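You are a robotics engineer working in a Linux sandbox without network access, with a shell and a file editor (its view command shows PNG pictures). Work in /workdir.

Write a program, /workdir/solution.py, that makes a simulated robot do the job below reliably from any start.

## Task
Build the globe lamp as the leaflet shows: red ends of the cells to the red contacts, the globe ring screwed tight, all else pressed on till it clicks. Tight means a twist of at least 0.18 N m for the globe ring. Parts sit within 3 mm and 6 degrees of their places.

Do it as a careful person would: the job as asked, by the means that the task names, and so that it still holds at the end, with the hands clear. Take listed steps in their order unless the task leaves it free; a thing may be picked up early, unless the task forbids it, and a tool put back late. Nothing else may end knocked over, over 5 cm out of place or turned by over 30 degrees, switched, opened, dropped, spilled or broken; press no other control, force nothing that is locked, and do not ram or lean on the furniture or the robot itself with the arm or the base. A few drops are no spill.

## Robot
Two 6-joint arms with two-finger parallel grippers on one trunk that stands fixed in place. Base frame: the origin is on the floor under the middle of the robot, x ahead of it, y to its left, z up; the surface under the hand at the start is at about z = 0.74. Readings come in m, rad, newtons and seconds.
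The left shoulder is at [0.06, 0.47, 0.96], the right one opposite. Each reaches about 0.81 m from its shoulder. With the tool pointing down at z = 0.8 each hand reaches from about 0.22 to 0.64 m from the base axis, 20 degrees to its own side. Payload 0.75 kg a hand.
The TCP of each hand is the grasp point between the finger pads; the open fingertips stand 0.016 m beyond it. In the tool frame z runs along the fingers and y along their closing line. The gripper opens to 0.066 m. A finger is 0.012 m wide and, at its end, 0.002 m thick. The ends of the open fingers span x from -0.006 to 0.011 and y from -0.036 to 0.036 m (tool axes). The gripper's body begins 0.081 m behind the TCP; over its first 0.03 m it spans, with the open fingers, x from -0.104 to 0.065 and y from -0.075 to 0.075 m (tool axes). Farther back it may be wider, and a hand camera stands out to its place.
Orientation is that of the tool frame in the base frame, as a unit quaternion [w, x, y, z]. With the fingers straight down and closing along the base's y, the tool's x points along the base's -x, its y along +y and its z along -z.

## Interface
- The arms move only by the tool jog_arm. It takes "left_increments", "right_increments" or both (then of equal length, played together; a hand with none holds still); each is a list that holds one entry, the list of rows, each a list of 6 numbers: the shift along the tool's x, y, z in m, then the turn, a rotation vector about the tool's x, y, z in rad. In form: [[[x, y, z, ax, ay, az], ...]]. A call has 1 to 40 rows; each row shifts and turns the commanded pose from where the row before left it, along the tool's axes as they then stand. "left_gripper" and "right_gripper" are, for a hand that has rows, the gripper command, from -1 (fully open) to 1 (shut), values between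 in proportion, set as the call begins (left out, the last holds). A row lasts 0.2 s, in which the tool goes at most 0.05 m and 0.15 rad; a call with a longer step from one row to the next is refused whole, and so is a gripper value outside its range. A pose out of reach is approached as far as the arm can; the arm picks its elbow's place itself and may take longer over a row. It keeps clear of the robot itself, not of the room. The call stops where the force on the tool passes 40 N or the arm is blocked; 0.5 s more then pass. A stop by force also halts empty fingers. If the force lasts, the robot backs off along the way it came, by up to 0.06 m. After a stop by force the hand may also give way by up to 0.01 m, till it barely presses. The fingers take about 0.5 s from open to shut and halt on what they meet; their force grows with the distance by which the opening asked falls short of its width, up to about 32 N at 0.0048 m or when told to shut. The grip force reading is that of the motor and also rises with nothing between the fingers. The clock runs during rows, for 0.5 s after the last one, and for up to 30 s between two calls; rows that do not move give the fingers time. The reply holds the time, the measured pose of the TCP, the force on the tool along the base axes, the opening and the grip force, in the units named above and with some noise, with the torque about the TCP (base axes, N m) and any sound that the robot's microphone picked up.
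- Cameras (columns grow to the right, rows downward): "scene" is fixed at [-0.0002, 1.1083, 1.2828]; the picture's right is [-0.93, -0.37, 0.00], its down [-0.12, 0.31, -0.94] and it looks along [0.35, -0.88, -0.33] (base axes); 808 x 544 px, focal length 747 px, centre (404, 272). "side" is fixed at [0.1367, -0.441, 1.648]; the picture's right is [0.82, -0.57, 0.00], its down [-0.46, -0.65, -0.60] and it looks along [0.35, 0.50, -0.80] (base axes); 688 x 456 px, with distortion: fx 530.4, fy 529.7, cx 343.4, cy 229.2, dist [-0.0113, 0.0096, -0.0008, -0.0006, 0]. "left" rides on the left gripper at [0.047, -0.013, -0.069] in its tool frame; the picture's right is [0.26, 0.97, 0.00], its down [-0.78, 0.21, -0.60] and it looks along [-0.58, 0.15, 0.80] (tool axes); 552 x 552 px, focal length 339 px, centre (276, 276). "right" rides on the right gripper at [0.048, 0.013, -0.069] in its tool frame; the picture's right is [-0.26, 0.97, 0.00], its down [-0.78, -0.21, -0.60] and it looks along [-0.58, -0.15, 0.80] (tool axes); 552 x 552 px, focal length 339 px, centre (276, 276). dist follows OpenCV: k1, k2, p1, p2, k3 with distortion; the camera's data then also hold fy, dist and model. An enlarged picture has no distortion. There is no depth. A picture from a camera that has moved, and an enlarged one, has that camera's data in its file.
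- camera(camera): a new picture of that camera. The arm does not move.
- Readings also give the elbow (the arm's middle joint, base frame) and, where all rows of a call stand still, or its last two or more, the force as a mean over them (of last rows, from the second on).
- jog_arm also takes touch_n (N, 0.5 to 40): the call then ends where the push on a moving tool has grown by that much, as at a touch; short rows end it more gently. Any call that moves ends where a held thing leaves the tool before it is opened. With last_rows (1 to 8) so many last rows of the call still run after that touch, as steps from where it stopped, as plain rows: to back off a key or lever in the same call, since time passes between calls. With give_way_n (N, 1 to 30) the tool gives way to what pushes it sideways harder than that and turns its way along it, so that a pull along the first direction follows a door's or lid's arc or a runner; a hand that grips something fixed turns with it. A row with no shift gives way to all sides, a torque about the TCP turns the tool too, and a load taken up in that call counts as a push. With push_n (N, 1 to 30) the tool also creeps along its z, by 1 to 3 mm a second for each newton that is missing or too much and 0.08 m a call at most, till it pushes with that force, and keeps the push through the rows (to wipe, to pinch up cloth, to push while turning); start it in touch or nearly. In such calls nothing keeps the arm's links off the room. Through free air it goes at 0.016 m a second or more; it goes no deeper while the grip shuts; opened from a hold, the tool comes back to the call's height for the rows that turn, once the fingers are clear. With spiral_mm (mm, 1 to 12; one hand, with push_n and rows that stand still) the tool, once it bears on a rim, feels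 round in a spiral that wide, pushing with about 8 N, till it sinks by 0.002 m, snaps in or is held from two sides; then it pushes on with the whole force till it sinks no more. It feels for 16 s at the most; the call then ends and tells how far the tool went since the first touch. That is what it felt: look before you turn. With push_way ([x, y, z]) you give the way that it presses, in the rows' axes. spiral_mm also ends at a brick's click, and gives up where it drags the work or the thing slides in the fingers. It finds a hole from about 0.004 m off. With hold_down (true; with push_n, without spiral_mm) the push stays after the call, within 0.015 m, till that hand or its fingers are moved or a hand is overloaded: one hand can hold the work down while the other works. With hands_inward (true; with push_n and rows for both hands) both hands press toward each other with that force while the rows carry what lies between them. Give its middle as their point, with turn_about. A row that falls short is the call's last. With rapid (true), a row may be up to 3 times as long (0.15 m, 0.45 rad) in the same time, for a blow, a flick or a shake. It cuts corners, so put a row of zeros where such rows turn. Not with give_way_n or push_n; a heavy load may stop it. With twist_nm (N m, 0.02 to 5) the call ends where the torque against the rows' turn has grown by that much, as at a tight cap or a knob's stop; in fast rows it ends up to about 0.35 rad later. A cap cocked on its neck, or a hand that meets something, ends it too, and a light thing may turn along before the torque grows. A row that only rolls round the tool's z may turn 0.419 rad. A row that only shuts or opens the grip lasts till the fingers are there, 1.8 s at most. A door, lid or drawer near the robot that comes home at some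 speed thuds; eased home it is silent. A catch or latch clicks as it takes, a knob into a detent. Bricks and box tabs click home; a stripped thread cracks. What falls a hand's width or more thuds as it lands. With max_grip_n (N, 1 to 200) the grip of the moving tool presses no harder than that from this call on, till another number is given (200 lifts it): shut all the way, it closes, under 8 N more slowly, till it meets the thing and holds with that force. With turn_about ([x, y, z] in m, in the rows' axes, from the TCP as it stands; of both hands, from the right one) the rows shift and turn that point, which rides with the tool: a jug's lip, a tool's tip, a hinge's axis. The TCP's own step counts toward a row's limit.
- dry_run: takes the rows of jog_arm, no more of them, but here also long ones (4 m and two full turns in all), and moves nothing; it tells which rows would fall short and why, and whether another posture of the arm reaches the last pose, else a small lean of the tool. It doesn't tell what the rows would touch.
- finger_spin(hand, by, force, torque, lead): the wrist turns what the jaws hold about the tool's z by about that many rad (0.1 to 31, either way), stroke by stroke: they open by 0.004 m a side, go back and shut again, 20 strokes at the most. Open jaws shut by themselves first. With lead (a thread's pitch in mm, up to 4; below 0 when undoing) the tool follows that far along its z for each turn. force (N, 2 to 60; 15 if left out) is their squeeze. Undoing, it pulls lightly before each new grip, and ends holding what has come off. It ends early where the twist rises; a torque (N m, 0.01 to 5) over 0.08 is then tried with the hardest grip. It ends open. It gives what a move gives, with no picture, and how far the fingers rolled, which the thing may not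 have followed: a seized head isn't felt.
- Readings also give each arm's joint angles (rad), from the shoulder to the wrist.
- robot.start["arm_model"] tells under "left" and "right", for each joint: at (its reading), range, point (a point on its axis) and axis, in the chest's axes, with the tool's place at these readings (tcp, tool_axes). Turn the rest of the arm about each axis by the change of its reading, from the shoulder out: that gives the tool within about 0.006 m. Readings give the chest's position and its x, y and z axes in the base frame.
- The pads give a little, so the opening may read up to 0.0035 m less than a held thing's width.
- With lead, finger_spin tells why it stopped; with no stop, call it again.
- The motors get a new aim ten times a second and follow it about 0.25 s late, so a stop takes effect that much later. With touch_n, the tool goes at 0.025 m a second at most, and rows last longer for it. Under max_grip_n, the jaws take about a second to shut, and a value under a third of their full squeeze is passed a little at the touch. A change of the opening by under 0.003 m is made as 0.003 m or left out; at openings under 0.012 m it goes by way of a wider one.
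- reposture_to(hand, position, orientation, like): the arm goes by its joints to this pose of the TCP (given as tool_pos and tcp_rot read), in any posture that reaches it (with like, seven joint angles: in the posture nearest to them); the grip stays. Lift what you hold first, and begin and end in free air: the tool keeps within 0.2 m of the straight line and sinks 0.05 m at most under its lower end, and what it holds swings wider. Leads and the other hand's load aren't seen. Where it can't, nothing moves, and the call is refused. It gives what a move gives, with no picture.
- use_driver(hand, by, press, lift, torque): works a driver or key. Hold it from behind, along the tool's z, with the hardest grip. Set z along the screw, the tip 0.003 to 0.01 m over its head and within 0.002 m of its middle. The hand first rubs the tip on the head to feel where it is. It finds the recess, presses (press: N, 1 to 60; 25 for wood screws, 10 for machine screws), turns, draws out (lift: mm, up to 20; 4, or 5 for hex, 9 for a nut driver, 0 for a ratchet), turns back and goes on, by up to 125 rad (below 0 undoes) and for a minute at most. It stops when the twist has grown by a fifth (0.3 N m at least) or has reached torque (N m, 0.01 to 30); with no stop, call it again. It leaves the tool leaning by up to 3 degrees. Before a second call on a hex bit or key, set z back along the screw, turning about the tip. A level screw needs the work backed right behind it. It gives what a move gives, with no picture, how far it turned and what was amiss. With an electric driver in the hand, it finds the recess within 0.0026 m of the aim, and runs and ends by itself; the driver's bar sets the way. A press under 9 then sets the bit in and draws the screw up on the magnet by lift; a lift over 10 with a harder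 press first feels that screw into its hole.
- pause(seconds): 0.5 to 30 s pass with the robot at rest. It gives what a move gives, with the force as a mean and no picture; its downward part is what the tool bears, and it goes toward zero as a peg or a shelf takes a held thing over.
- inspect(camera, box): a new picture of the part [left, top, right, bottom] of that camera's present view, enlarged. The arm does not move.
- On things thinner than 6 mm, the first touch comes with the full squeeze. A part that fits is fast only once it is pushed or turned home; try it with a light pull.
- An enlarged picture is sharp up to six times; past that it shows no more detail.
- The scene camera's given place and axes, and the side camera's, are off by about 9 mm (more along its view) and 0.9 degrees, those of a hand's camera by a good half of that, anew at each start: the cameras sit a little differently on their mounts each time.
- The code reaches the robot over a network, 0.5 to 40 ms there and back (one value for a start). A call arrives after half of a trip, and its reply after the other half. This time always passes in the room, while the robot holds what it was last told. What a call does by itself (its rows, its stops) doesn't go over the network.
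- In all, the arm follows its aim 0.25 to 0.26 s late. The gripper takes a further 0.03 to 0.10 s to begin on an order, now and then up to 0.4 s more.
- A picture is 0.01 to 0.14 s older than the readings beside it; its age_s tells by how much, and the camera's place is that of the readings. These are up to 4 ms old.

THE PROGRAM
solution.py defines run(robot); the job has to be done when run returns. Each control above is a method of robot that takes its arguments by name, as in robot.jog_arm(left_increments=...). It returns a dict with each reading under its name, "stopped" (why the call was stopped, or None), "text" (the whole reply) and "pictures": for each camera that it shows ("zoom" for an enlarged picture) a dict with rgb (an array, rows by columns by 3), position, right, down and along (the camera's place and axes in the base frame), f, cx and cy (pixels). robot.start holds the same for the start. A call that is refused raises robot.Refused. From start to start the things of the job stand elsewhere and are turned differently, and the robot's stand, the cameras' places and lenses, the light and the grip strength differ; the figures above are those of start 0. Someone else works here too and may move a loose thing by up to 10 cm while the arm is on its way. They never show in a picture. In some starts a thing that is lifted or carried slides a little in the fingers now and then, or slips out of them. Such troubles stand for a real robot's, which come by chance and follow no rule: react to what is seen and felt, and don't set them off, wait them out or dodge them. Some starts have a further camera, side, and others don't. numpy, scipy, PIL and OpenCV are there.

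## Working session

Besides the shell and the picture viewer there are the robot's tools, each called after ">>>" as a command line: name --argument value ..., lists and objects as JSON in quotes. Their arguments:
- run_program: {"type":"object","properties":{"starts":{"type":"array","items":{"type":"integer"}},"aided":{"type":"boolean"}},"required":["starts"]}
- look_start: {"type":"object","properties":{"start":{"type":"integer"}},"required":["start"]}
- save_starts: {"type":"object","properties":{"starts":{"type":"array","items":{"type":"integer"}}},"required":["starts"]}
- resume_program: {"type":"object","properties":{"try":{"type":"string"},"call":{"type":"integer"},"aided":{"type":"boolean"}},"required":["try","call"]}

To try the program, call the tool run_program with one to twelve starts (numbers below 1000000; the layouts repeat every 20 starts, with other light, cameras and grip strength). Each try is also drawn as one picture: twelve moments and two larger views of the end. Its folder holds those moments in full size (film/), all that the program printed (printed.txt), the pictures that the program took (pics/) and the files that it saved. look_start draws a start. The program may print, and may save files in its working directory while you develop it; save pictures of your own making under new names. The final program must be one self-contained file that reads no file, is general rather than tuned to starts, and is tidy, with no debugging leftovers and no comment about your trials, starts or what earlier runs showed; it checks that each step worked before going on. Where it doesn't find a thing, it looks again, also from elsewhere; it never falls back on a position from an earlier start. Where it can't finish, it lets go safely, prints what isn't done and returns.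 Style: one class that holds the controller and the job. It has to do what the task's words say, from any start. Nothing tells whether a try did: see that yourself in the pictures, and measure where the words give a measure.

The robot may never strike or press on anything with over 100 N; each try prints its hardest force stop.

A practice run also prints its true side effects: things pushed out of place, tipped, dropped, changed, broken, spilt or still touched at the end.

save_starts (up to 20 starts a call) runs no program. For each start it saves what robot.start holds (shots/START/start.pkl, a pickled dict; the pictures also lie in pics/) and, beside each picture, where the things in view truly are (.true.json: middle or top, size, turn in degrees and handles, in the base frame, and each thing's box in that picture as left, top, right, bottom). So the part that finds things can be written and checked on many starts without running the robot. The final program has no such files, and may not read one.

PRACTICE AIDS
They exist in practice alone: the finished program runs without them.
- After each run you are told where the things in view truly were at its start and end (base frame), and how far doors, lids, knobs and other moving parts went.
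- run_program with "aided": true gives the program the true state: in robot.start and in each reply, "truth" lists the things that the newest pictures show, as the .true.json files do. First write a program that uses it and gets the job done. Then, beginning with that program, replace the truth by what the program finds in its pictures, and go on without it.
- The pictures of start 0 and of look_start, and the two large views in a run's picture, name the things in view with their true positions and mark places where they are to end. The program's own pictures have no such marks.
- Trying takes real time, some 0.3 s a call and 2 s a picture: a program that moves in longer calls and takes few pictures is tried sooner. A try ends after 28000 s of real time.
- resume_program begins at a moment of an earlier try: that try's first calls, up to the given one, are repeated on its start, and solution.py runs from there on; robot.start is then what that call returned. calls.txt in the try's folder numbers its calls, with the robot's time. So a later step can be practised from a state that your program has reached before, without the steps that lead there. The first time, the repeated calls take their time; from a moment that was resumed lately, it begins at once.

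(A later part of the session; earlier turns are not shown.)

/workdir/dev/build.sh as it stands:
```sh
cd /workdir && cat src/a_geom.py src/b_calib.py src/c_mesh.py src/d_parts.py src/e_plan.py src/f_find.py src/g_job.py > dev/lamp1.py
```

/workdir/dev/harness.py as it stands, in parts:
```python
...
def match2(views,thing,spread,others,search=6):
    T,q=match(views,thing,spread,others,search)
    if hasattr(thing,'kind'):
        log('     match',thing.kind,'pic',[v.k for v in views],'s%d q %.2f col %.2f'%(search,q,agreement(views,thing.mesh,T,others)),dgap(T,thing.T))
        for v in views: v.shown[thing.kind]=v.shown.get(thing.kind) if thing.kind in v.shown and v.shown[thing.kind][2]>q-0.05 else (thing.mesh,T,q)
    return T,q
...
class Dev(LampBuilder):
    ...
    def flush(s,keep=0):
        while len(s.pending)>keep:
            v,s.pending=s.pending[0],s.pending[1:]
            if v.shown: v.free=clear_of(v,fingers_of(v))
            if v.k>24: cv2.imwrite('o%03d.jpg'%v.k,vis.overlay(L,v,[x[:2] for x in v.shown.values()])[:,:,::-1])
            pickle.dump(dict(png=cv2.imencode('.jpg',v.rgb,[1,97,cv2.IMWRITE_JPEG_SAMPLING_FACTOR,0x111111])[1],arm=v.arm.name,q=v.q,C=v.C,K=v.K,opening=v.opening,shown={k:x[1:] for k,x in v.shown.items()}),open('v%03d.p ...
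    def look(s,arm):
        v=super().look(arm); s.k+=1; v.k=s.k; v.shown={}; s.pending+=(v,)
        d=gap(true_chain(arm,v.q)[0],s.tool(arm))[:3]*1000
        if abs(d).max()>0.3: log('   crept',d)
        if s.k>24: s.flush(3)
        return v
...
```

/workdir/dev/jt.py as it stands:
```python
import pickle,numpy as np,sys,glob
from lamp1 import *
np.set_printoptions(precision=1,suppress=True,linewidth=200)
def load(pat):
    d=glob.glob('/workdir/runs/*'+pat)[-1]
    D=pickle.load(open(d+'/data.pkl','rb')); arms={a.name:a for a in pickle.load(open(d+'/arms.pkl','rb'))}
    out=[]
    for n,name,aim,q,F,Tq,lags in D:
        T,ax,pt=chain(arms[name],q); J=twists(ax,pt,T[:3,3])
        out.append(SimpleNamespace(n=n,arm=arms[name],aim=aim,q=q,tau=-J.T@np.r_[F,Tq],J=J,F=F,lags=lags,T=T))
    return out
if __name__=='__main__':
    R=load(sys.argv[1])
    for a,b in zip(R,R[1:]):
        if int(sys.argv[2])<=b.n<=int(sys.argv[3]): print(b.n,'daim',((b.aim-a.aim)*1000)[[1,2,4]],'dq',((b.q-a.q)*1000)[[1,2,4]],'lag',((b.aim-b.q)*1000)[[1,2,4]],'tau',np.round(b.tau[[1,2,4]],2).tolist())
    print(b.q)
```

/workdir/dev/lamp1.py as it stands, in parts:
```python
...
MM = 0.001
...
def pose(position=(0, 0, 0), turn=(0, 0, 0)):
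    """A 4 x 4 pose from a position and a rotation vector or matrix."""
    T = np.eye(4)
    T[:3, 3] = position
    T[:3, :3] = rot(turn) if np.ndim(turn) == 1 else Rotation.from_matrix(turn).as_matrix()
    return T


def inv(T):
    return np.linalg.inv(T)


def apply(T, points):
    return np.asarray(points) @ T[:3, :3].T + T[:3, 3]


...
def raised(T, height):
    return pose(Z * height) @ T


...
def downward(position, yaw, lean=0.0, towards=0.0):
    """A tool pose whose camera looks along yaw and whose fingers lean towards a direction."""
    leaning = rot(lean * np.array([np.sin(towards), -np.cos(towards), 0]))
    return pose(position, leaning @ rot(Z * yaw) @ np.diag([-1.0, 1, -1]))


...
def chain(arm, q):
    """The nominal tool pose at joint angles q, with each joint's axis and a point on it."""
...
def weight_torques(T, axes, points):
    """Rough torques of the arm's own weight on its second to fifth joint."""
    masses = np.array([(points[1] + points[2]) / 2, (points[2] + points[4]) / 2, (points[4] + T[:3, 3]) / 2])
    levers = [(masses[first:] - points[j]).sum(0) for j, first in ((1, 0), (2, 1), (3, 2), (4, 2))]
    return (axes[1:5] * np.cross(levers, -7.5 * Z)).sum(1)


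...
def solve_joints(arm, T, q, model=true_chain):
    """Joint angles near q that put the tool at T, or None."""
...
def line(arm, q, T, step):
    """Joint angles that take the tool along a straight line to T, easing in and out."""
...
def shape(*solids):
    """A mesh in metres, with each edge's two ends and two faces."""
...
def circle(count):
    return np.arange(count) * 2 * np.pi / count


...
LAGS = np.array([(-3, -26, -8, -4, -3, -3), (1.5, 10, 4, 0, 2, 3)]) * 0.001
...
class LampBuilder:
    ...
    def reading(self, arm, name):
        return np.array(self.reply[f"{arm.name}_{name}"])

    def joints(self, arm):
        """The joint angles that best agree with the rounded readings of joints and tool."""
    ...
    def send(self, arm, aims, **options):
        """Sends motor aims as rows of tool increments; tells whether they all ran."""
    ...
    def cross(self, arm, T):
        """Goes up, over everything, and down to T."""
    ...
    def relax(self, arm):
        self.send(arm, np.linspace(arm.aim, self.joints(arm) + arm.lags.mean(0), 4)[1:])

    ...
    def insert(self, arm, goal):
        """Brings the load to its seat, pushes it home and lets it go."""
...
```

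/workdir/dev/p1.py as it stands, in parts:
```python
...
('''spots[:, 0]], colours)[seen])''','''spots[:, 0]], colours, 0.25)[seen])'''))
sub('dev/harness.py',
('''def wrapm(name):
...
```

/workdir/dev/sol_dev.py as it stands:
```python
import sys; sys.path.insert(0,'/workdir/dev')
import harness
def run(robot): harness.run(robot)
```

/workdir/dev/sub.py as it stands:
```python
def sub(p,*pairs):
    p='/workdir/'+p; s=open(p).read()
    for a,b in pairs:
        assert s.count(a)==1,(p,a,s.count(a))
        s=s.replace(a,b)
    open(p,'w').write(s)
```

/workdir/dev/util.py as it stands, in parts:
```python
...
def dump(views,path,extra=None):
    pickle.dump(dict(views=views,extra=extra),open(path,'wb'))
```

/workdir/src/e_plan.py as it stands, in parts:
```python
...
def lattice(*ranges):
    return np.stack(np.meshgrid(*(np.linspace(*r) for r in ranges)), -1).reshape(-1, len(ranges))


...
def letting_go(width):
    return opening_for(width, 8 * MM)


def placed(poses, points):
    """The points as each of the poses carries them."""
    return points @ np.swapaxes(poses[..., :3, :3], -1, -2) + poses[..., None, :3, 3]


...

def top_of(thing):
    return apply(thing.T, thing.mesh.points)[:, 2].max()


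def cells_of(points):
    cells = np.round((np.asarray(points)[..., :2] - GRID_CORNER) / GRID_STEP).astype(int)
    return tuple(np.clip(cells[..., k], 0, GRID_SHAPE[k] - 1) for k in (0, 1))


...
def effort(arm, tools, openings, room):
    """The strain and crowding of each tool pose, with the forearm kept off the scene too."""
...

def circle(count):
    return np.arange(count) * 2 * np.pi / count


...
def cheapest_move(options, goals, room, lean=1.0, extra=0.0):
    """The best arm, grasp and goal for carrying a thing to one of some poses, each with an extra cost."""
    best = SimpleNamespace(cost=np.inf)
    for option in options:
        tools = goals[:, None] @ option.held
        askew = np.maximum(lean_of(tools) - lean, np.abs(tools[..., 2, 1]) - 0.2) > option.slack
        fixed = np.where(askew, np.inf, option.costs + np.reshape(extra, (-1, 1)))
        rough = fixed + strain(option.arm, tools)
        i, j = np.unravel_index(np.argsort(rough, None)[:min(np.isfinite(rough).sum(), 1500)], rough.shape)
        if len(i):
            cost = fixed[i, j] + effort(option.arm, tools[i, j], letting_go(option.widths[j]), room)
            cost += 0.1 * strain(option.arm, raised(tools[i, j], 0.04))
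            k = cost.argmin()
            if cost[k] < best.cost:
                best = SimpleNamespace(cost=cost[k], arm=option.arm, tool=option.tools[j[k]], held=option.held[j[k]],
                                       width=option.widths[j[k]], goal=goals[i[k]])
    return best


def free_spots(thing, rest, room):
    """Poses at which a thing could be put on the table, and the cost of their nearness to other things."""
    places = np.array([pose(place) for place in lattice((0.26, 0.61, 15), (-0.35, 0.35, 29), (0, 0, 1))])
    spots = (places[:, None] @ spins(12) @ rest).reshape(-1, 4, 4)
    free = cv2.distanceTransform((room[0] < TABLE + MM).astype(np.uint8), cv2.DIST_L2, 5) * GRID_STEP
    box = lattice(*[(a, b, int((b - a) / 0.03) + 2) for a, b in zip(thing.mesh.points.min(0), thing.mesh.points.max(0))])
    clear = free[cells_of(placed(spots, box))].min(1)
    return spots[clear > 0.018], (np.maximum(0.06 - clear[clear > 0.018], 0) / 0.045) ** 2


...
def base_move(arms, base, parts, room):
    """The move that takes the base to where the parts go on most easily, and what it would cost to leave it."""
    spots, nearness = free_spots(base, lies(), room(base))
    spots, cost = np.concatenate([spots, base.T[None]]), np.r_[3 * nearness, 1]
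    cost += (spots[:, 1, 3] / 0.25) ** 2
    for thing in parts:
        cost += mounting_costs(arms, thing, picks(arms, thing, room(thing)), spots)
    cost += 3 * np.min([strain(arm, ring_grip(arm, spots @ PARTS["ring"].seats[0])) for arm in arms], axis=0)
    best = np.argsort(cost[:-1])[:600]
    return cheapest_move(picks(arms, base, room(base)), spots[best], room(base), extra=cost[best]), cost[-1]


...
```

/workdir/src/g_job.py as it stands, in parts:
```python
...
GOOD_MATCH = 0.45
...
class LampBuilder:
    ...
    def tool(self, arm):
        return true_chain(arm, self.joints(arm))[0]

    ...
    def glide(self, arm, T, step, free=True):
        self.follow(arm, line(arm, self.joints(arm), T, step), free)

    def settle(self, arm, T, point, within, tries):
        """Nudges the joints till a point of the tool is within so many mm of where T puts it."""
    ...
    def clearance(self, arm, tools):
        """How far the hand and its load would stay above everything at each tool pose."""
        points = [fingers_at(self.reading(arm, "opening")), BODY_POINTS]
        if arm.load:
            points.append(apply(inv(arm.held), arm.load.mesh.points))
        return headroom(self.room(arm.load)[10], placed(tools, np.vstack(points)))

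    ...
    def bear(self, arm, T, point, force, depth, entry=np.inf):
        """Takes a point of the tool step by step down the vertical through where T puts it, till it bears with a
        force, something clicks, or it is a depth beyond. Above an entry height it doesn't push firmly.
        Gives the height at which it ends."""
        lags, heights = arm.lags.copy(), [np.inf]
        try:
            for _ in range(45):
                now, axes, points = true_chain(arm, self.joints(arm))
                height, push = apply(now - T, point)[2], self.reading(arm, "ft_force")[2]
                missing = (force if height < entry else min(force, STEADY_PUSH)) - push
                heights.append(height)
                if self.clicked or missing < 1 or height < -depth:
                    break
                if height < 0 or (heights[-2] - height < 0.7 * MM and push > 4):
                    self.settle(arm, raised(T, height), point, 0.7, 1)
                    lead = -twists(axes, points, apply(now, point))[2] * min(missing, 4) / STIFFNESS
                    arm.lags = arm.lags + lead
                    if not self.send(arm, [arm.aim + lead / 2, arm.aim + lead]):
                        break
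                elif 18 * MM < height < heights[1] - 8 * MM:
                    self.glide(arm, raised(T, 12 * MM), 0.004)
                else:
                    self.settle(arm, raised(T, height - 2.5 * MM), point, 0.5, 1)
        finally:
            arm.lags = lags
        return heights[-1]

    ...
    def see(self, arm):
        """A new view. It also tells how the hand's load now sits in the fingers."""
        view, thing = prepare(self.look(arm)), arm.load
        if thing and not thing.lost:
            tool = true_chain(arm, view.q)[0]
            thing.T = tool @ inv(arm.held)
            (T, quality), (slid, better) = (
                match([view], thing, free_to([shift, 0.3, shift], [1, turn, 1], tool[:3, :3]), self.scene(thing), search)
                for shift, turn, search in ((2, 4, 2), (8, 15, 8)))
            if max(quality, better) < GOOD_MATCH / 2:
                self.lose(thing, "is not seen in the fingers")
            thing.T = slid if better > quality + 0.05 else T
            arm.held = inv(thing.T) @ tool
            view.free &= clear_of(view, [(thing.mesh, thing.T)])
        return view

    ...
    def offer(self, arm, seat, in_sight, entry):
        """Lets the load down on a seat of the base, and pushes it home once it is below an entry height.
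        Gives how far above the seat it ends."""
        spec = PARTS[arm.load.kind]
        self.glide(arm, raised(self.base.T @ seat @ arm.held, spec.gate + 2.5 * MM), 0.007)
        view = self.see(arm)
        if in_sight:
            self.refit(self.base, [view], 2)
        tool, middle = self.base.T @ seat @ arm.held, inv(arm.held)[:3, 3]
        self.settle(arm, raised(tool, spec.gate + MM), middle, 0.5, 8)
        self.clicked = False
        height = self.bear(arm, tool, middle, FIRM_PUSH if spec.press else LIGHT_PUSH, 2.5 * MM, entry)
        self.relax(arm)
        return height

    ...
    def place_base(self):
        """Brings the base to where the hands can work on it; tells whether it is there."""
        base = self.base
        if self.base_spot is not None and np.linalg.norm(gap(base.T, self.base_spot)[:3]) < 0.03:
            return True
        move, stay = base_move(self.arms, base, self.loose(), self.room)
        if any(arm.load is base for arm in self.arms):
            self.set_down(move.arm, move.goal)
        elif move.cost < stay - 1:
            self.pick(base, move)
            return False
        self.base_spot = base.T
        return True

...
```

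```bash
cd /workdir/dev; cat > jt3.py <<'EOF'
from jt import *
def H(b,kind):
    if kind=='full': return inv(b.J.T)[:3]
    if kind=='pos': return np.linalg.pinv(b.J[:3].T)
    if kind=='pos3': return np.c_[inv(b.J[:3,:3].T),np.zeros((3,3))]
    return (inv(b.J@b.J.T+kind**2*np.eye(6))@b.J)[:3]
for run,name in (('026_start30','right'),('026_start31','left')):
    S=[b for b in load(run) if b.arm.name==name]
    y=np.concatenate([b.F for b in S]); print('F std',y.reshape(-1,3).std(0))
    for kind in('full','pos','pos3',0.05,0.1):
        M=np.vstack([-H(b,kind)*(b.aim-b.q) for b in S])
        k=np.linalg.lstsq(M,y,rcond=None)[0]; print(run,kind,k,(y-M@k).reshape(-1,3).std(0))
D=pickle.load(open('../runs/026_start31/data.pkl','rb'))
for n,name,aim,q,F,Tq,lags in D:
    if 186<=n<=198 or n<12: print(n,F,Tq.tolist(),(aim-q)*1000)
EOF
python3 jt3.py | sed -E 's/ +/ /g'
```

```text
F std [8.5 6.4 7.6]
026_start30 full [ 49. 91.1 108.5 -52.9 -45.1 -22.1] [6. 4.6 4.4]
026_start30 pos [ 62.3 140.8 267.3 76.2 150.5 25004.7] [6. 4.5 4.2]
026_start30 pos3 [ 25.3 104.8 113.9 0. 0. 0. ] [6.4 4.7 4.5]
026_start30 0.05 [ 50.5 103.6 123.8 -49.2 -39.1 -21.8] [6.2 4.8 4.1]
026_start30 0.1 [ 55. 132. 160.5 -36.8 -19.6 -21.6] [6.3 4.8 3.6]
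F std [8.6 6.7 7.3]
026_start31 full [ 53.8 92. 100. -89.6 -104.7 -1.2] [6.9 5.1 4.2]
026_start31 pos [ 59.3 131.7 190.3 -10.9 120.1 -706525.5] [7. 5.3 4.3]
026_start31 pos3 [45.4 98.8 91.6 0. 0. 0. ] [7.3 5.6 4.3]
026_start31 0.05 [ 58. 104.9 118.2 -89.6 -107.3 -1.7] [6.9 5. 3.9]
026_start31 0.1 [ 68.2 130.2 155.5 -86.7 -111.2 -2.1] [7. 5.1 3.5]
2 [0.8 0. 6.8] [0.11, 0.29, -0.04] [ 15.4 12.9 -1.8 -19.7 1.5 21.6]
3 [12.3 0.8 2.5] [-0.07, -0.32, 0.0] [-10.1 -14.1 10.3 -9.7 1.7 -5.2]
5 [-12.3 0.2 -1.6] [0.06, 0.31, -0.18] [ 0.5 9.8 -8. -1.8 -4. 9.1]
7 [1.1 0.4 4.9] [0.07, 0.23, 0.15] [ 5.2 6.8 9.5 -13.8 -6. 2.5]
9 [-18.5 6.3 -5.3] [-0.01, -0.32, -0.01] [ 1.8 6.2 -4.9 -1. 1.3 5.9]
11 [11.5 -7. -2.1] [0.09, 0.13, -0.04] [ 6. -13.4 0.5 5.8 2.6 8. ]
187 [-20.3 11.8 -0.2] [-0.08, -0.31, 0.0] [ 0.1 8.5 -11. 2.5 5.9 0.9]
188 [-20.3 14.7 -0.1] [-0.22, -0.24, -0.04] [ 3.5 7.6 -12.6 1.2 5.8 6.3]
189 [ 3.5 -1.9 -7.1] [0.17, 0.14, -0.06] [ 2.1 -41.1 3.9 4.6 -14.3 4.6]
190 [-12.4 9.1 0.8] [-0.2, -0.21, 0.0] [ 2.5 2.5 6.6 2.6 -5.5 3.2]
191 [ 22.6 -16. -4.3] [0.28, 0.24, -0.01] [ -0.7 -41.5 5.1 1.4 -2.6 6.5]
192 [-1.4 0.5 -7.4] [-0.28, -0.24, -0.01] [ -0.3 -41.4 5.4 2.7 -2.6 2.8]
193 [-2.2 1.8 -5. ] [0.17, 0.3, 0.02] [ 4.5 -41.3 8.5 1. -16. 8.1]
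194 [ 8.5 -5.1 -4.9] [0.11, 0.35, -0.01] [ 3.1 -41.2 10.7 2.5 -17.6 6.5]
195 [ 22.6 -15.1 -4. ] [0.09, 0.27, 0.03] [ -1.4 -42.7 11.1 4.7 -10.4 1.7]
196 [-10.3 5.5 3.1] [-0.29, -0.5, 0.0] [ 0.1 11.5 0.1 1.4 6.5 3. ]
197 [-3.7 2.4 3.7] [0.24, 0.23, 0.0] [ 1.1 5.4 0.5 1.3 -2.3 4.7]
198 [-5.7 5.4 3.9] [0.13, 0.34, -0.02] [ 4.8 5.6 0.3 2.4 -0.7 4.5]
```

```bash
cd /workdir; cat > solution.py <<'EOF'
import sys; sys.path.insert(0,'/workdir/dev')
from lamp1 import *
import pickle
def run(robot):
    B=LampBuilder(robot); a=B.arms[0]; out=[]
    B.cross(a,downward((0.52,0.18,0.88),-0.6))
    E=np.eye(6)
    for mode in ('plain','still','dither'):
        for j,step,n in ((4,0.002,14),(2,0.002,12),(1,0.004,14),(0,0.002,10)):
            for sg in (1,-1):
                for k in range(n):
                    aim=a.aim+E[j]*step*sg
                    rows={'plain':[aim],'still':[aim]*5,'dither':[aim,aim+E[5]*0.02,aim,aim+E[5]*0.02,aim]}[mode]
                    B.send(a,rows); out.append((mode,j,sg,a.aim,B.joints(a),B.reading(a,'ft_force'),B.reading(a,'ft_torque')))
    pickle.dump((a,out),open('ramp.pkl','wb'))
EOF
```

```text
(no output)
```

>>> run_program --starts '[31]'

```text
start 31: the program ran to its end; ended at 381 s after 301 calls; force stops 0; side effects: none; picture: runs/027_start31/film.png
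truly, at the start (base frame, m): lamp base middle [0.487, 0.175, 0.761], turned 98.0 degrees; lamp globe middle [0.573, 0.361, 0.78], turned 177.0 degrees; lamp cell middle [0.463, -0.016, 0.757], turned -79.0 degrees; lamp cell middle [0.506, -0.007, 0.757], turned -79.0 degrees; cell cover middle [0.331, 0.046, 0.759], turned 180.0 degrees; light stick middle [0.508, 0.442, 0.753], turned -87.0 degrees; globe ring middle [0.295, 0.164, 0.749], turned -36.0 degrees; lamp hat middle [0.328, 0.497, 0.756], turned -43.0 degrees; wooden ring middle [0.379, 0.302, 0.745], turned -79.0 degrees; cell rest middle [0.483, -0.012, 0.746], turned -79.0 degrees
truly, at the end (base frame, m): lamp base middle [0.487, 0.175, 0.761], turned 98.0 degrees; lamp globe middle [0.573, 0.361, 0.78], turned 177.0 degrees; lamp cell middle [0.463, -0.016, 0.757], turned -79.0 degrees; lamp cell middle [0.506, -0.007, 0.757], turned -79.0 degrees; cell cover middle [0.331, 0.046, 0.759], turned 180.0 degrees; light stick middle [0.508, 0.442, 0.753], turned -87.0 degrees; globe ring middle [0.295, 0.164, 0.749], turned -36.0 degrees; lamp hat middle [0.328, 0.497, 0.756], turned -43.0 degrees; wooden ring middle [0.379, 0.302, 0.745], turned -79.0 degrees; cell rest middle [0.483, -0.012, 0.746], turned -79.0 degrees; lamp leaflet middle [0.754, 0.108, 0.873], turned -77.0 degrees
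```

```bash
cd /workdir/dev; cat > r1.py <<'EOF'
import pickle,glob,sys
from lamp1 import *
a,out=pickle.load(open(sorted(glob.glob('../runs/*/ramp.pkl'))[-1],'rb'))
A=np.array([o[3] for o in out]);Q=np.array([o[4] for o in out]);F=np.array([o[5] for o in out]);T=np.array([o[6] for o in out])
img=np.full((1000,1600,3),255,np.uint8)
def pl(y,row,sc,col):
    p=np.c_[20+np.arange(len(y))*1560/len(y),row-y*sc].astype(np.int32); cv2.polylines(img,[p],False,col,1,cv2.LINE_AA)
    for x in p: cv2.circle(img,tuple(int(v) for v in x),1,col,-1)
for row,j,sc in ((90,0,3),(300,1,2.5),(430,2,3),(530,3,3),(690,4,3)):
    pl((A[:,j]-A[0,j])*1000,row,sc,(255,0,0)); pl((Q[:,j]-A[0,j])*1000,row,sc,(0,0,255)); cv2.putText(img,'j%d'%j,(2,row),0,0.5,0)
pl(F[:,0]*0.85-F[:,1]*0.53,800,2,(0,128,0)); pl(F[:,2],800,2,(0,0,0)); pl(T[:,0]*0.53+T[:,1]*0.85,930,100,(128,0,128))
cv2.imwrite('a.png',img)
EOF
python3 r1.py
```

```text
(no output)
```

View /workdir/dev/a.png

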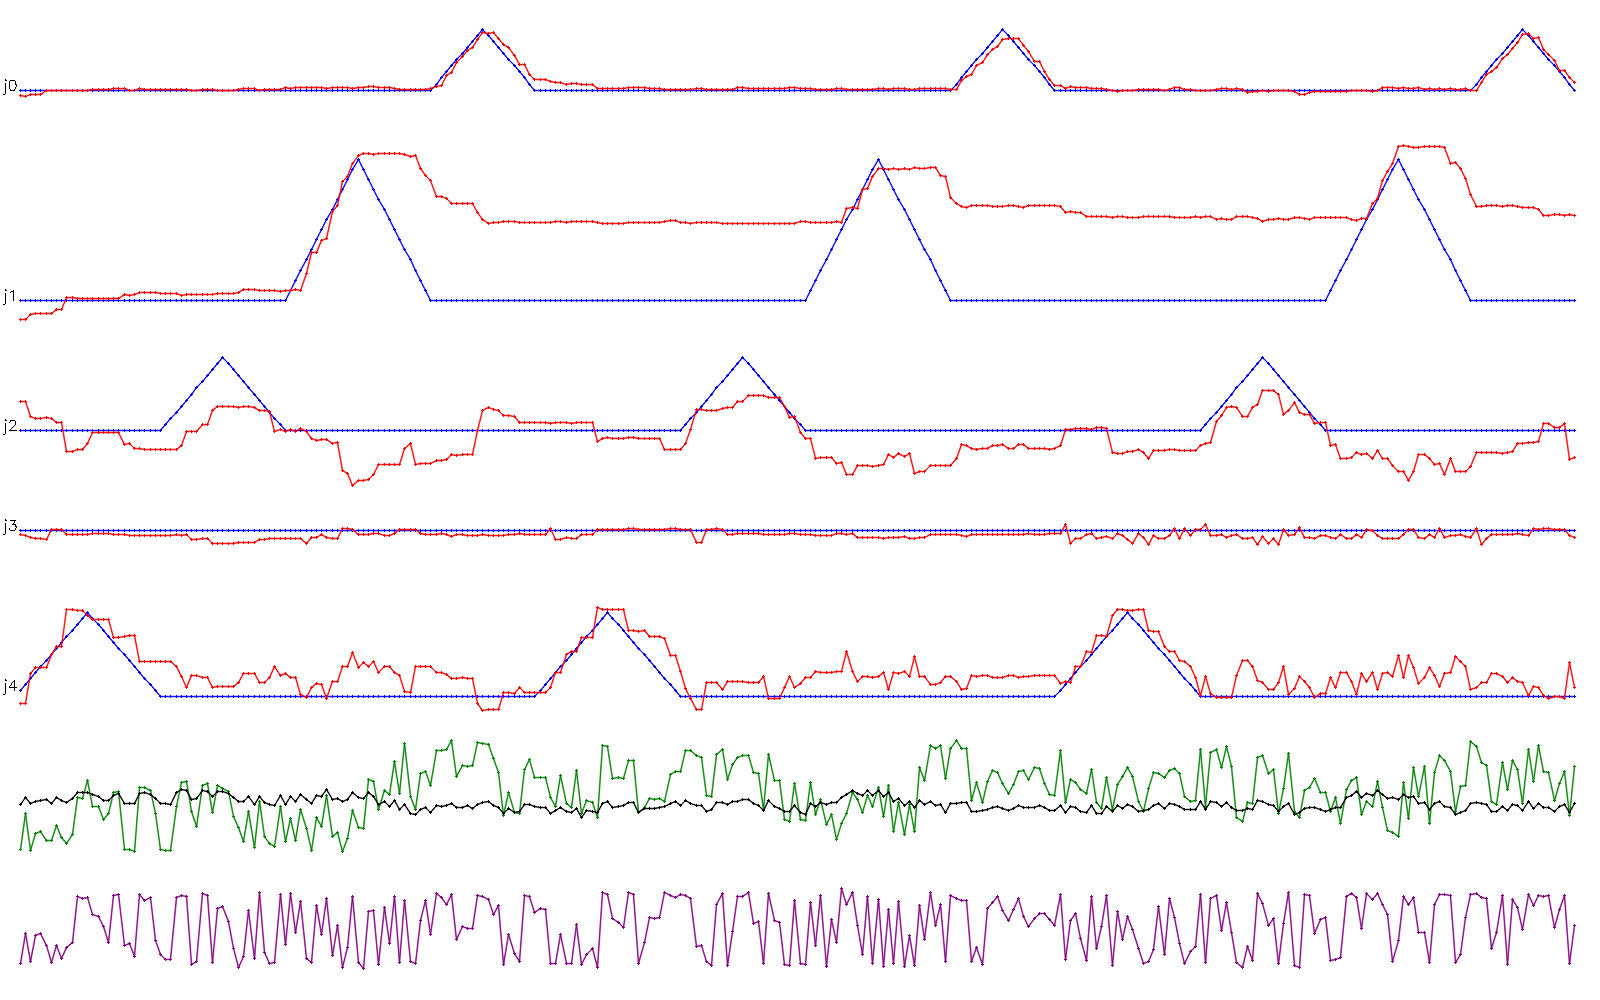

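```bash
cd /workdir; cat > solution.py <<'EOF'
import sys; sys.path.insert(0,'/workdir/dev')
from lamp1 import *
import pickle
def run(robot):
    B=LampBuilder(robot); a=B.arms[0]; out=[]
    B.cross(a,downward((0.52,0.18,0.88),-0.57))
    B.relax(a)
    E=np.eye(6)
    seq=[None]*10+[0*E[0]]*15+[E[0]*1e-4]*25+[-E[0]*1e-4]*25+[E[2]*1e-4]*25+[-E[2]*1e-4]*25+[E[4]*4e-4]*30+[-E[4]*4e-4]*30+[E[5]*1e-3]*25+[E[0]*1e-3,-E[0]*1e-3]*10+[E[1]*2e-3,-E[1]*2e-3]*10
    T=chain(a,a.aim)[0]
    for r in seq:
        if r is None: B.reply=robot.pause(seconds=0.5)
        else:
            B.reply=robot.jog_arm(left_increments=[[r.tolist()]]); T=T@pose(r[:3],r[3:]); a.aim=solve_joints(a,T,a.aim,chain)
        out.append((0,0,0,a.aim,B.joints(a),B.reading(a,'ft_force'),B.reading(a,'ft_torque')))
    pickle.dump((a,out),open('ramp.pkl','wb'))
EOF
```

```text
(no output)
```

>>> run_program --starts '[31]'

```text
start 31: the program ran to its end; ended at 188 s after 252 calls; force stops 0; side effects: none; picture: runs/028_start31/film.png
truly, at the start (base frame, m): lamp base middle [0.487, 0.175, 0.761], turned 98.0 degrees; lamp globe middle [0.573, 0.361, 0.78], turned 177.0 degrees; lamp cell middle [0.463, -0.016, 0.757], turned -79.0 degrees; lamp cell middle [0.506, -0.007, 0.757], turned -79.0 degrees; cell cover middle [0.331, 0.046, 0.759], turned 180.0 degrees; light stick middle [0.508, 0.442, 0.753], turned -87.0 degrees; globe ring middle [0.295, 0.164, 0.749], turned -36.0 degrees; lamp hat middle [0.328, 0.497, 0.756], turned -43.0 degrees; wooden ring middle [0.379, 0.302, 0.745], turned -79.0 degrees; cell rest middle [0.483, -0.012, 0.746], turned -79.0 degrees
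truly, at the end (base frame, m): lamp base middle [0.487, 0.175, 0.761], turned 98.0 degrees; lamp globe middle [0.573, 0.361, 0.78], turned 177.0 degrees; lamp cell middle [0.463, -0.016, 0.757], turned -79.0 degrees; lamp cell middle [0.506, -0.007, 0.757], turned -79.0 degrees; cell cover middle [0.331, 0.046, 0.759], turned 180.0 degrees; light stick middle [0.508, 0.442, 0.753], turned -87.0 degrees; globe ring middle [0.295, 0.164, 0.749], turned -36.0 degrees; lamp hat middle [0.328, 0.497, 0.756], turned -43.0 degrees; wooden ring middle [0.379, 0.302, 0.745], turned -79.0 degrees; cell rest middle [0.483, -0.012, 0.746], turned -79.0 degrees; lamp leaflet middle [0.754, 0.108, 0.873], turned -77.0 degrees
```

```bash
cd /workdir/dev; python3 r1.py
```

```text
(no output)
```

View /workdir/dev/a.png

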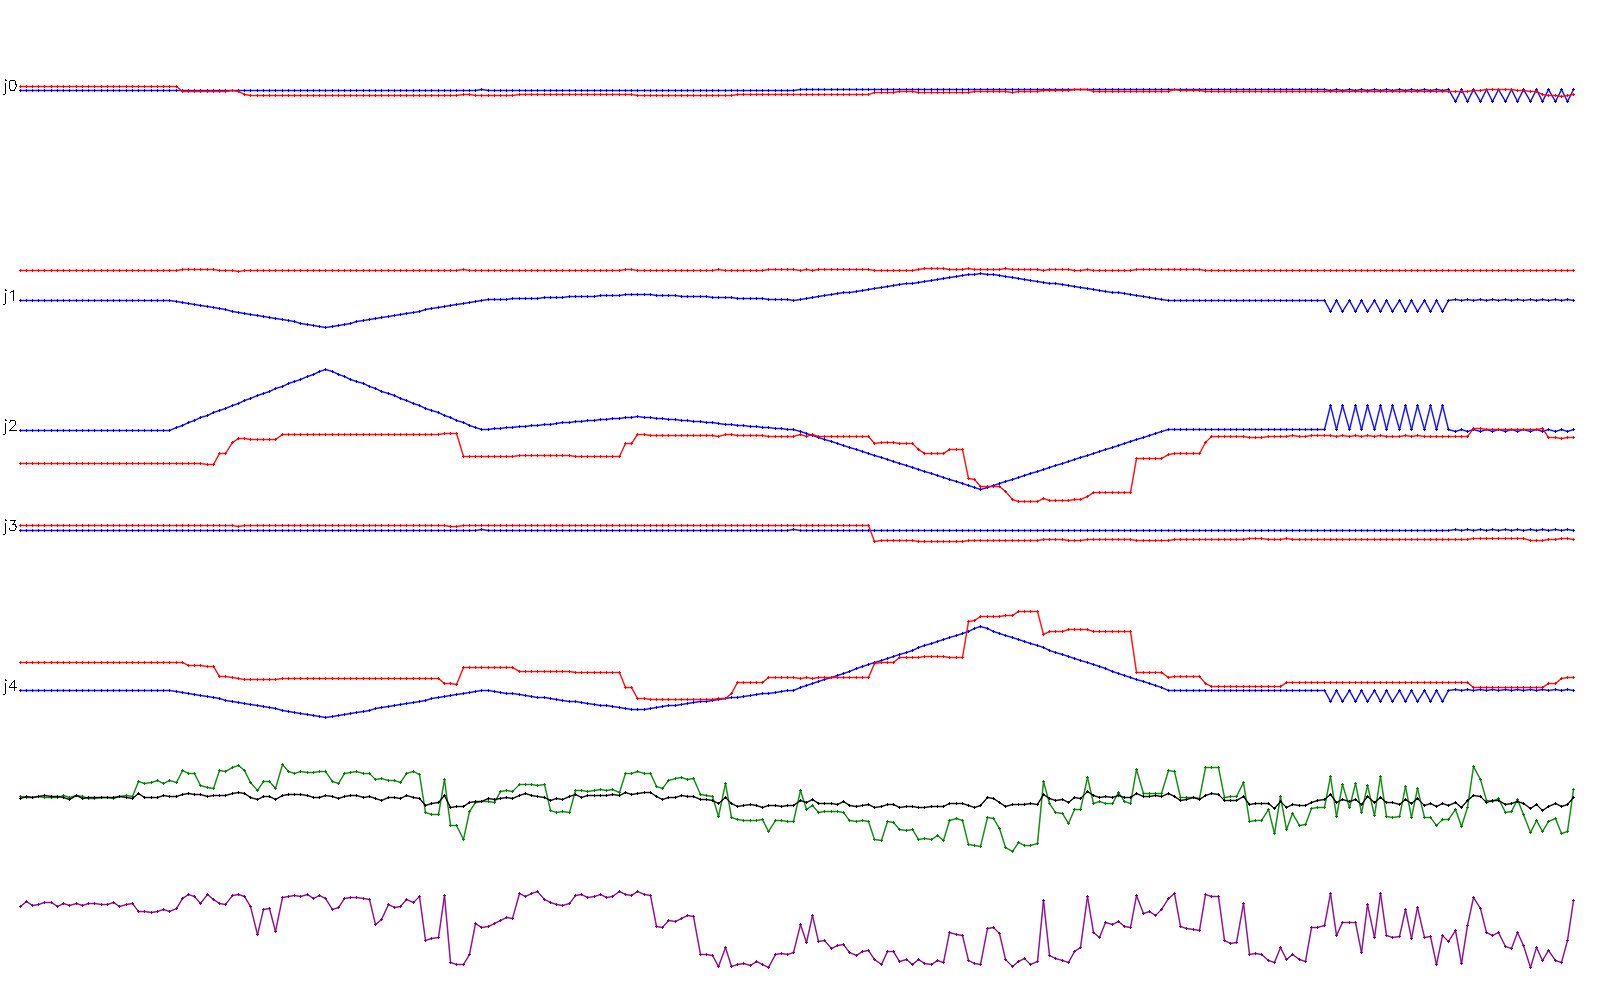

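```bash
cd /workdir/dev; cat > jt4.py <<'EOF'
from jt import *
import re
def samples(run):
    R=load(run); txt=open(glob.glob('../runs/*'+run)[0]+'/log.txt').read()
    contact={int(m) for m in re.findall(r'\[(\d+) \d+\]        \. ',txt)}
    contact|={n+k for n in contact for k in(1,2)}
    for m in re.findall(r'\[(\d+) \d+\] SET_DOWN base',txt): contact|=set(range(int(m)-2,int(m)+7))
    last={}
    for b in R:
        a=last.get(b.arm.name); last[b.arm.name]=b
        if a is None or b.n in contact: continue
        b.dq=b.q-a.q; b.da=b.aim-a.aim; b.g=np.r_[0,weight_torques(*chain(b.arm,b.q)),0]; yield b
img=np.full((900,1600,3),255,np.uint8)
for r,(run,name) in enumerate((('026_start30','right'),('026_start31','left'),('026_start32','right'))):
    S=[b for b in samples(run) if b.arm.name==name]
    for j in range(5):
        msg=''
        for side,sg in((0,-1),(1,1)):
            s=[b for b in S if b.dq[j]*sg>0.002 and b.da[j]*sg>0]
            y=np.array([b.aim[j]-b.q[j] for b in s])*1000; cur=np.array([b.lags[side,j] for b in s])*1000; g=np.array([b.g[j] for b in s])
            small=np.array([np.abs(b.dq).max()<0.06 for b in s])
            A=np.c_[g,np.ones(len(g))]; c=np.linalg.lstsq(A,y,rcond=None)[0]
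            def ema(k):
                p=LAGS[side,j]*1000;o=[]
                for v in y: o.append(v-p); p+=k*(v-p)
                return np.array(o)
            f=lambda e:'%.1f'%np.sqrt(np.mean(e[small]**2))
            msg+=' | n%d mean %.1f (small %.1f) slope %.1f cur %s lin %s ema.1 %s .3 %s'%(small.sum(),y.mean(),y[small].mean(),c[0],f(y-cur),f(y-A@c),f(ema(0.1)),f(ema(0.3)))
            for b,v,sm in zip(s,y,small): cv2.circle(img,(int(160+320*j+(b.g[j]-np.mean([b.g[j] for b in S]))*(25,25,40,100,100)[j]+(j==0)*(b.n-250)/2),int(120+300*r-v*3)),2 if sm else 1,(255,0,0) if side else (0,0,255),-1)
        cv2.line(img,(0,120+300*r),(1600,120+300*r),(0,0,0))
        print(run[-2:],j,msg)
cv2.imwrite('a.png',img)
EOF
python3 jt4.py
```

```text
30 0  | n18 mean 1.9 (small 0.4) slope 0.0 cur 2.6 lin 2.4 ema.1 3.0 .3 3.9 | n12 mean 5.6 (small 9.1) slope 0.0 cur 4.5 lin 6.7 ema.1 6.4 .3 5.5
30 1  | n16 mean -21.4 (small -35.8) slope -3.6 cur 5.6 lin 10.6 ema.1 14.8 .3 14.0 | n25 mean 11.4 (small 10.7) slope -1.8 cur 3.8 lin 6.0 ema.1 6.0 .3 5.2
30 2  | n9 mean -6.9 (small -8.1) slope -0.6 cur 7.0 lin 11.2 ema.1 11.0 .3 9.4 | n22 mean 7.9 (small 7.7) slope 0.4 cur 4.9 lin 4.7 ema.1 5.3 .3 5.4
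30 3  | n19 mean 2.5 (small 0.8) slope -7.8 cur 5.7 lin 4.5 ema.1 4.5 .3 5.1 | n18 mean 6.6 (small 10.3) slope -16.1 cur 4.3 lin 5.4 ema.1 6.0 .3 5.3
30 4  | n37 mean -6.9 (small -7.3) slope 5.9 cur 4.6 lin 6.7 ema.1 6.0 .3 5.2 | n19 mean -0.4 (small -1.9) slope 3.3 cur 5.0 lin 5.5 ema.1 5.9 .3 5.8
31 0  | n21 mean -0.6 (small -0.2) slope 0.0 cur 2.8 lin 2.5 ema.1 2.8 .3 2.6 | n13 mean 3.7 (small 4.1) slope 0.0 cur 1.6 lin 2.2 ema.1 1.8 .3 1.6
31 1  | n20 mean -26.0 (small -35.2) slope -7.9 cur 6.8 lin 5.5 ema.1 8.8 .3 9.6 | n34 mean 8.2 (small 7.5) slope -3.0 cur 4.1 lin 3.7 ema.1 3.6 .3 3.3
31 2  | n13 mean -6.5 (small -8.9) slope 7.3 cur 5.7 lin 7.3 ema.1 7.9 .3 7.8 | n16 mean 4.4 (small 7.0) slope 0.2 cur 6.8 lin 7.0 ema.1 7.3 .3 9.5
31 3  | n22 mean -0.3 (small -0.8) slope 8.8 cur 5.4 lin 12.6 ema.1 11.5 .3 8.7 | n21 mean 5.9 (small 6.2) slope 3.9 cur 7.6 lin 6.5 ema.1 6.5 .3 6.2
31 4  | n39 mean -3.2 (small -2.7) slope -1.2 cur 5.9 lin 6.7 ema.1 6.6 .3 6.4 | n29 mean 3.1 (small 3.9) slope 2.4 cur 6.3 lin 7.4 ema.1 6.8 .3 5.9
32 0  | n9 mean -2.0 (small -0.9) slope 0.0 cur 2.9 lin 1.6 ema.1 2.4 .3 2.4 | n11 mean 3.6 (small 5.2) slope 0.0 cur 1.5 lin 2.7 ema.1 3.3 .3 3.1
32 1  | n11 mean -29.5 (small -42.4) slope -3.7 cur 3.4 lin 11.0 ema.1 15.8 .3 12.5 | n22 mean 3.9 (small 3.7) slope -3.6 cur 3.4 lin 5.6 ema.1 5.4 .3 3.5
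32 2  | n10 mean 2.0 (small 2.3) slope -2.7 cur 5.9 lin 7.2 ema.1 6.1 .3 6.0 | n13 mean 11.7 (small 13.8) slope -5.6 cur 6.2 lin 8.1 ema.1 7.8 .3 6.6
32 3  | n10 mean 6.1 (small 4.7) slope -22.3 cur 4.8 lin 9.2 ema.1 7.5 .3 6.6 | n12 mean 8.8 (small 13.5) slope 10.3 cur 3.2 lin 8.8 ema.1 9.5 .3 7.9
32 4  | n26 mean -9.0 (small -8.6) slope -6.9 cur 4.9 lin 5.4 ema.1 5.2 .3 5.2 | n13 mean 2.4 (small 1.4) slope -0.5 cur 4.7 lin 5.3 ema.1 5.1 .3 4.8
```

View /workdir/dev/a.png

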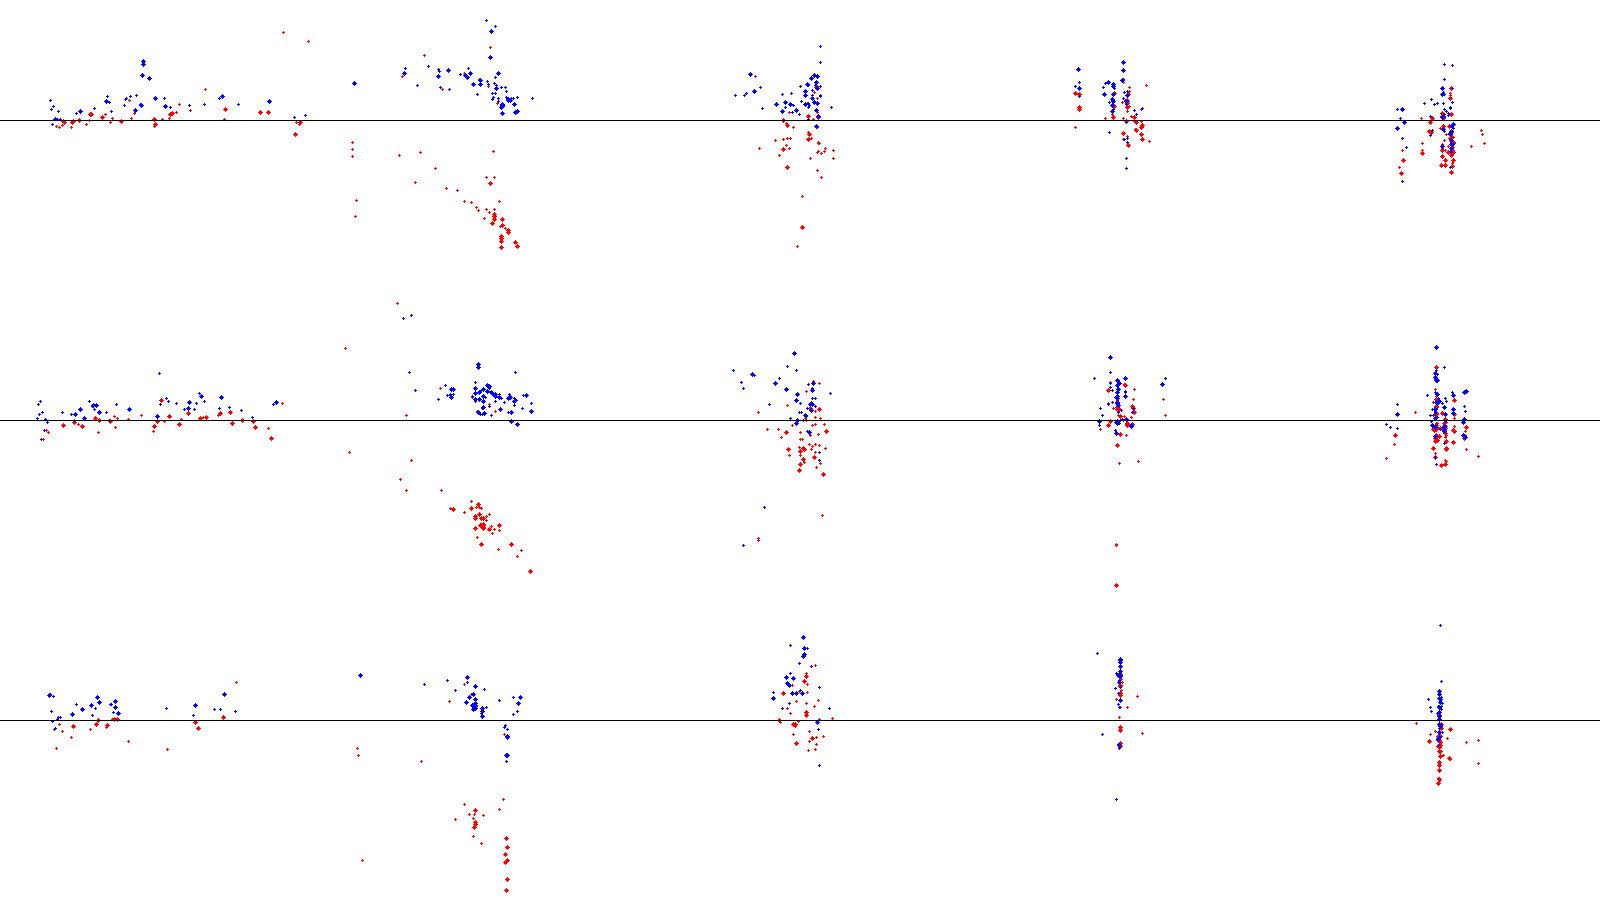

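```bash
cd /workdir/dev; cat > p2.py <<'EOF'
from sub import sub
sub('src/e_plan.py',
('''def top_of(thing):''','''def box_of(mesh, spacing):
    """Points all through the box round a shape."""
    return lattice(*[(a, b, int((b - a) / spacing) + 2) for a, b in zip(mesh.points.min(0), mesh.points.max(0))])


def top_of(thing):'''),
('''    box = lattice(*[(a, b, int((b - a) / 0.03) + 2) for a, b in zip(thing.mesh.points.min(0), thing.mesh.points.max(0))])
    clear = free[cells_of(placed(spots, box))].min(1)
''','''    clear = free[cells_of(placed(spots, box_of(thing.mesh, 0.03)))].min(1)
'''),
('''            cost = fixed[i, j] + effort(option.arm, tools[i, j], letting_go(option.widths[j]), room)
''','''            ends = raised(tools[i, j], 0.02 * option.slack)
            cost = fixed[i, j] + effort(option.arm, ends, letting_go(option.widths[j]), room)
'''),
('''np.r_[3 * nearness, 1]''','''np.r_[3 * nearness, 1 if level(base.T) else np.inf]'''),
('''def circle(count):''','''def level(T):
    return T[2, 2] > np.cos(np.radians(3))


def circle(count):'''))
sub('src/d_parts.py',('gate=22','gate=17'))
sub('src/g_job.py',
('arm.load.mesh.points))','box_of(arm.load.mesh, 0.014)))'),
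('''                    self.settle(arm, raised(T, height - 2.5 * MM), point, 0.5, 1)
''','''                    self.settle(arm, raised(T, height - 2.5 * MM), point, 0.5, 1)
                    self.settle(arm, raised(T, apply(self.tool(arm) - T, point)[2]), point, 1.1, 2)
'''),
('''            thing.T = slid if better > quality + 0.05 else T
''','''            if max(quality, better - 0.1) > GOOD_MATCH:
                thing.T = slid if better - 0.1 > quality else T
'''),
('''spec.gate + 2.5 * MM), 0.007)
        view''','''max(spec.gate + 4 * MM, 0.02)), 0.007)
        view'''),
('''        self.settle(arm, raised(tool, spec.gate + MM), middle, 0.5, 8)''','''        self.glide(arm, raised(tool, spec.gate + 2 * MM), 0.005)
        self.settle(arm, raised(tool, spec.gate + MM), middle, 0.5, 8)'''),
('''        if self.base_spot is not None and np.linalg''','''        if self.base_spot is not None and level(base.T) and np.linalg'''),
)
sub('dev/harness.py',
("""        for v in views: v.shown[thing.kind]=""","""        if len(views)==1: views[0].asked.append((thing.kind,thing.mesh,thing.T,spread,others,search,T,q))
        for v in views: v.shown[thing.kind]="""),
("v.shown={};","v.shown={}; v.asked=[];"),
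("opening=v.opening,shown","opening=v.opening,asked=v.asked,shown"))
EOF
python3 p2.py && sh build.sh && python3 -c "import harness" && cp sol_dev.py ../solution.py
```

```text
(no output)
```

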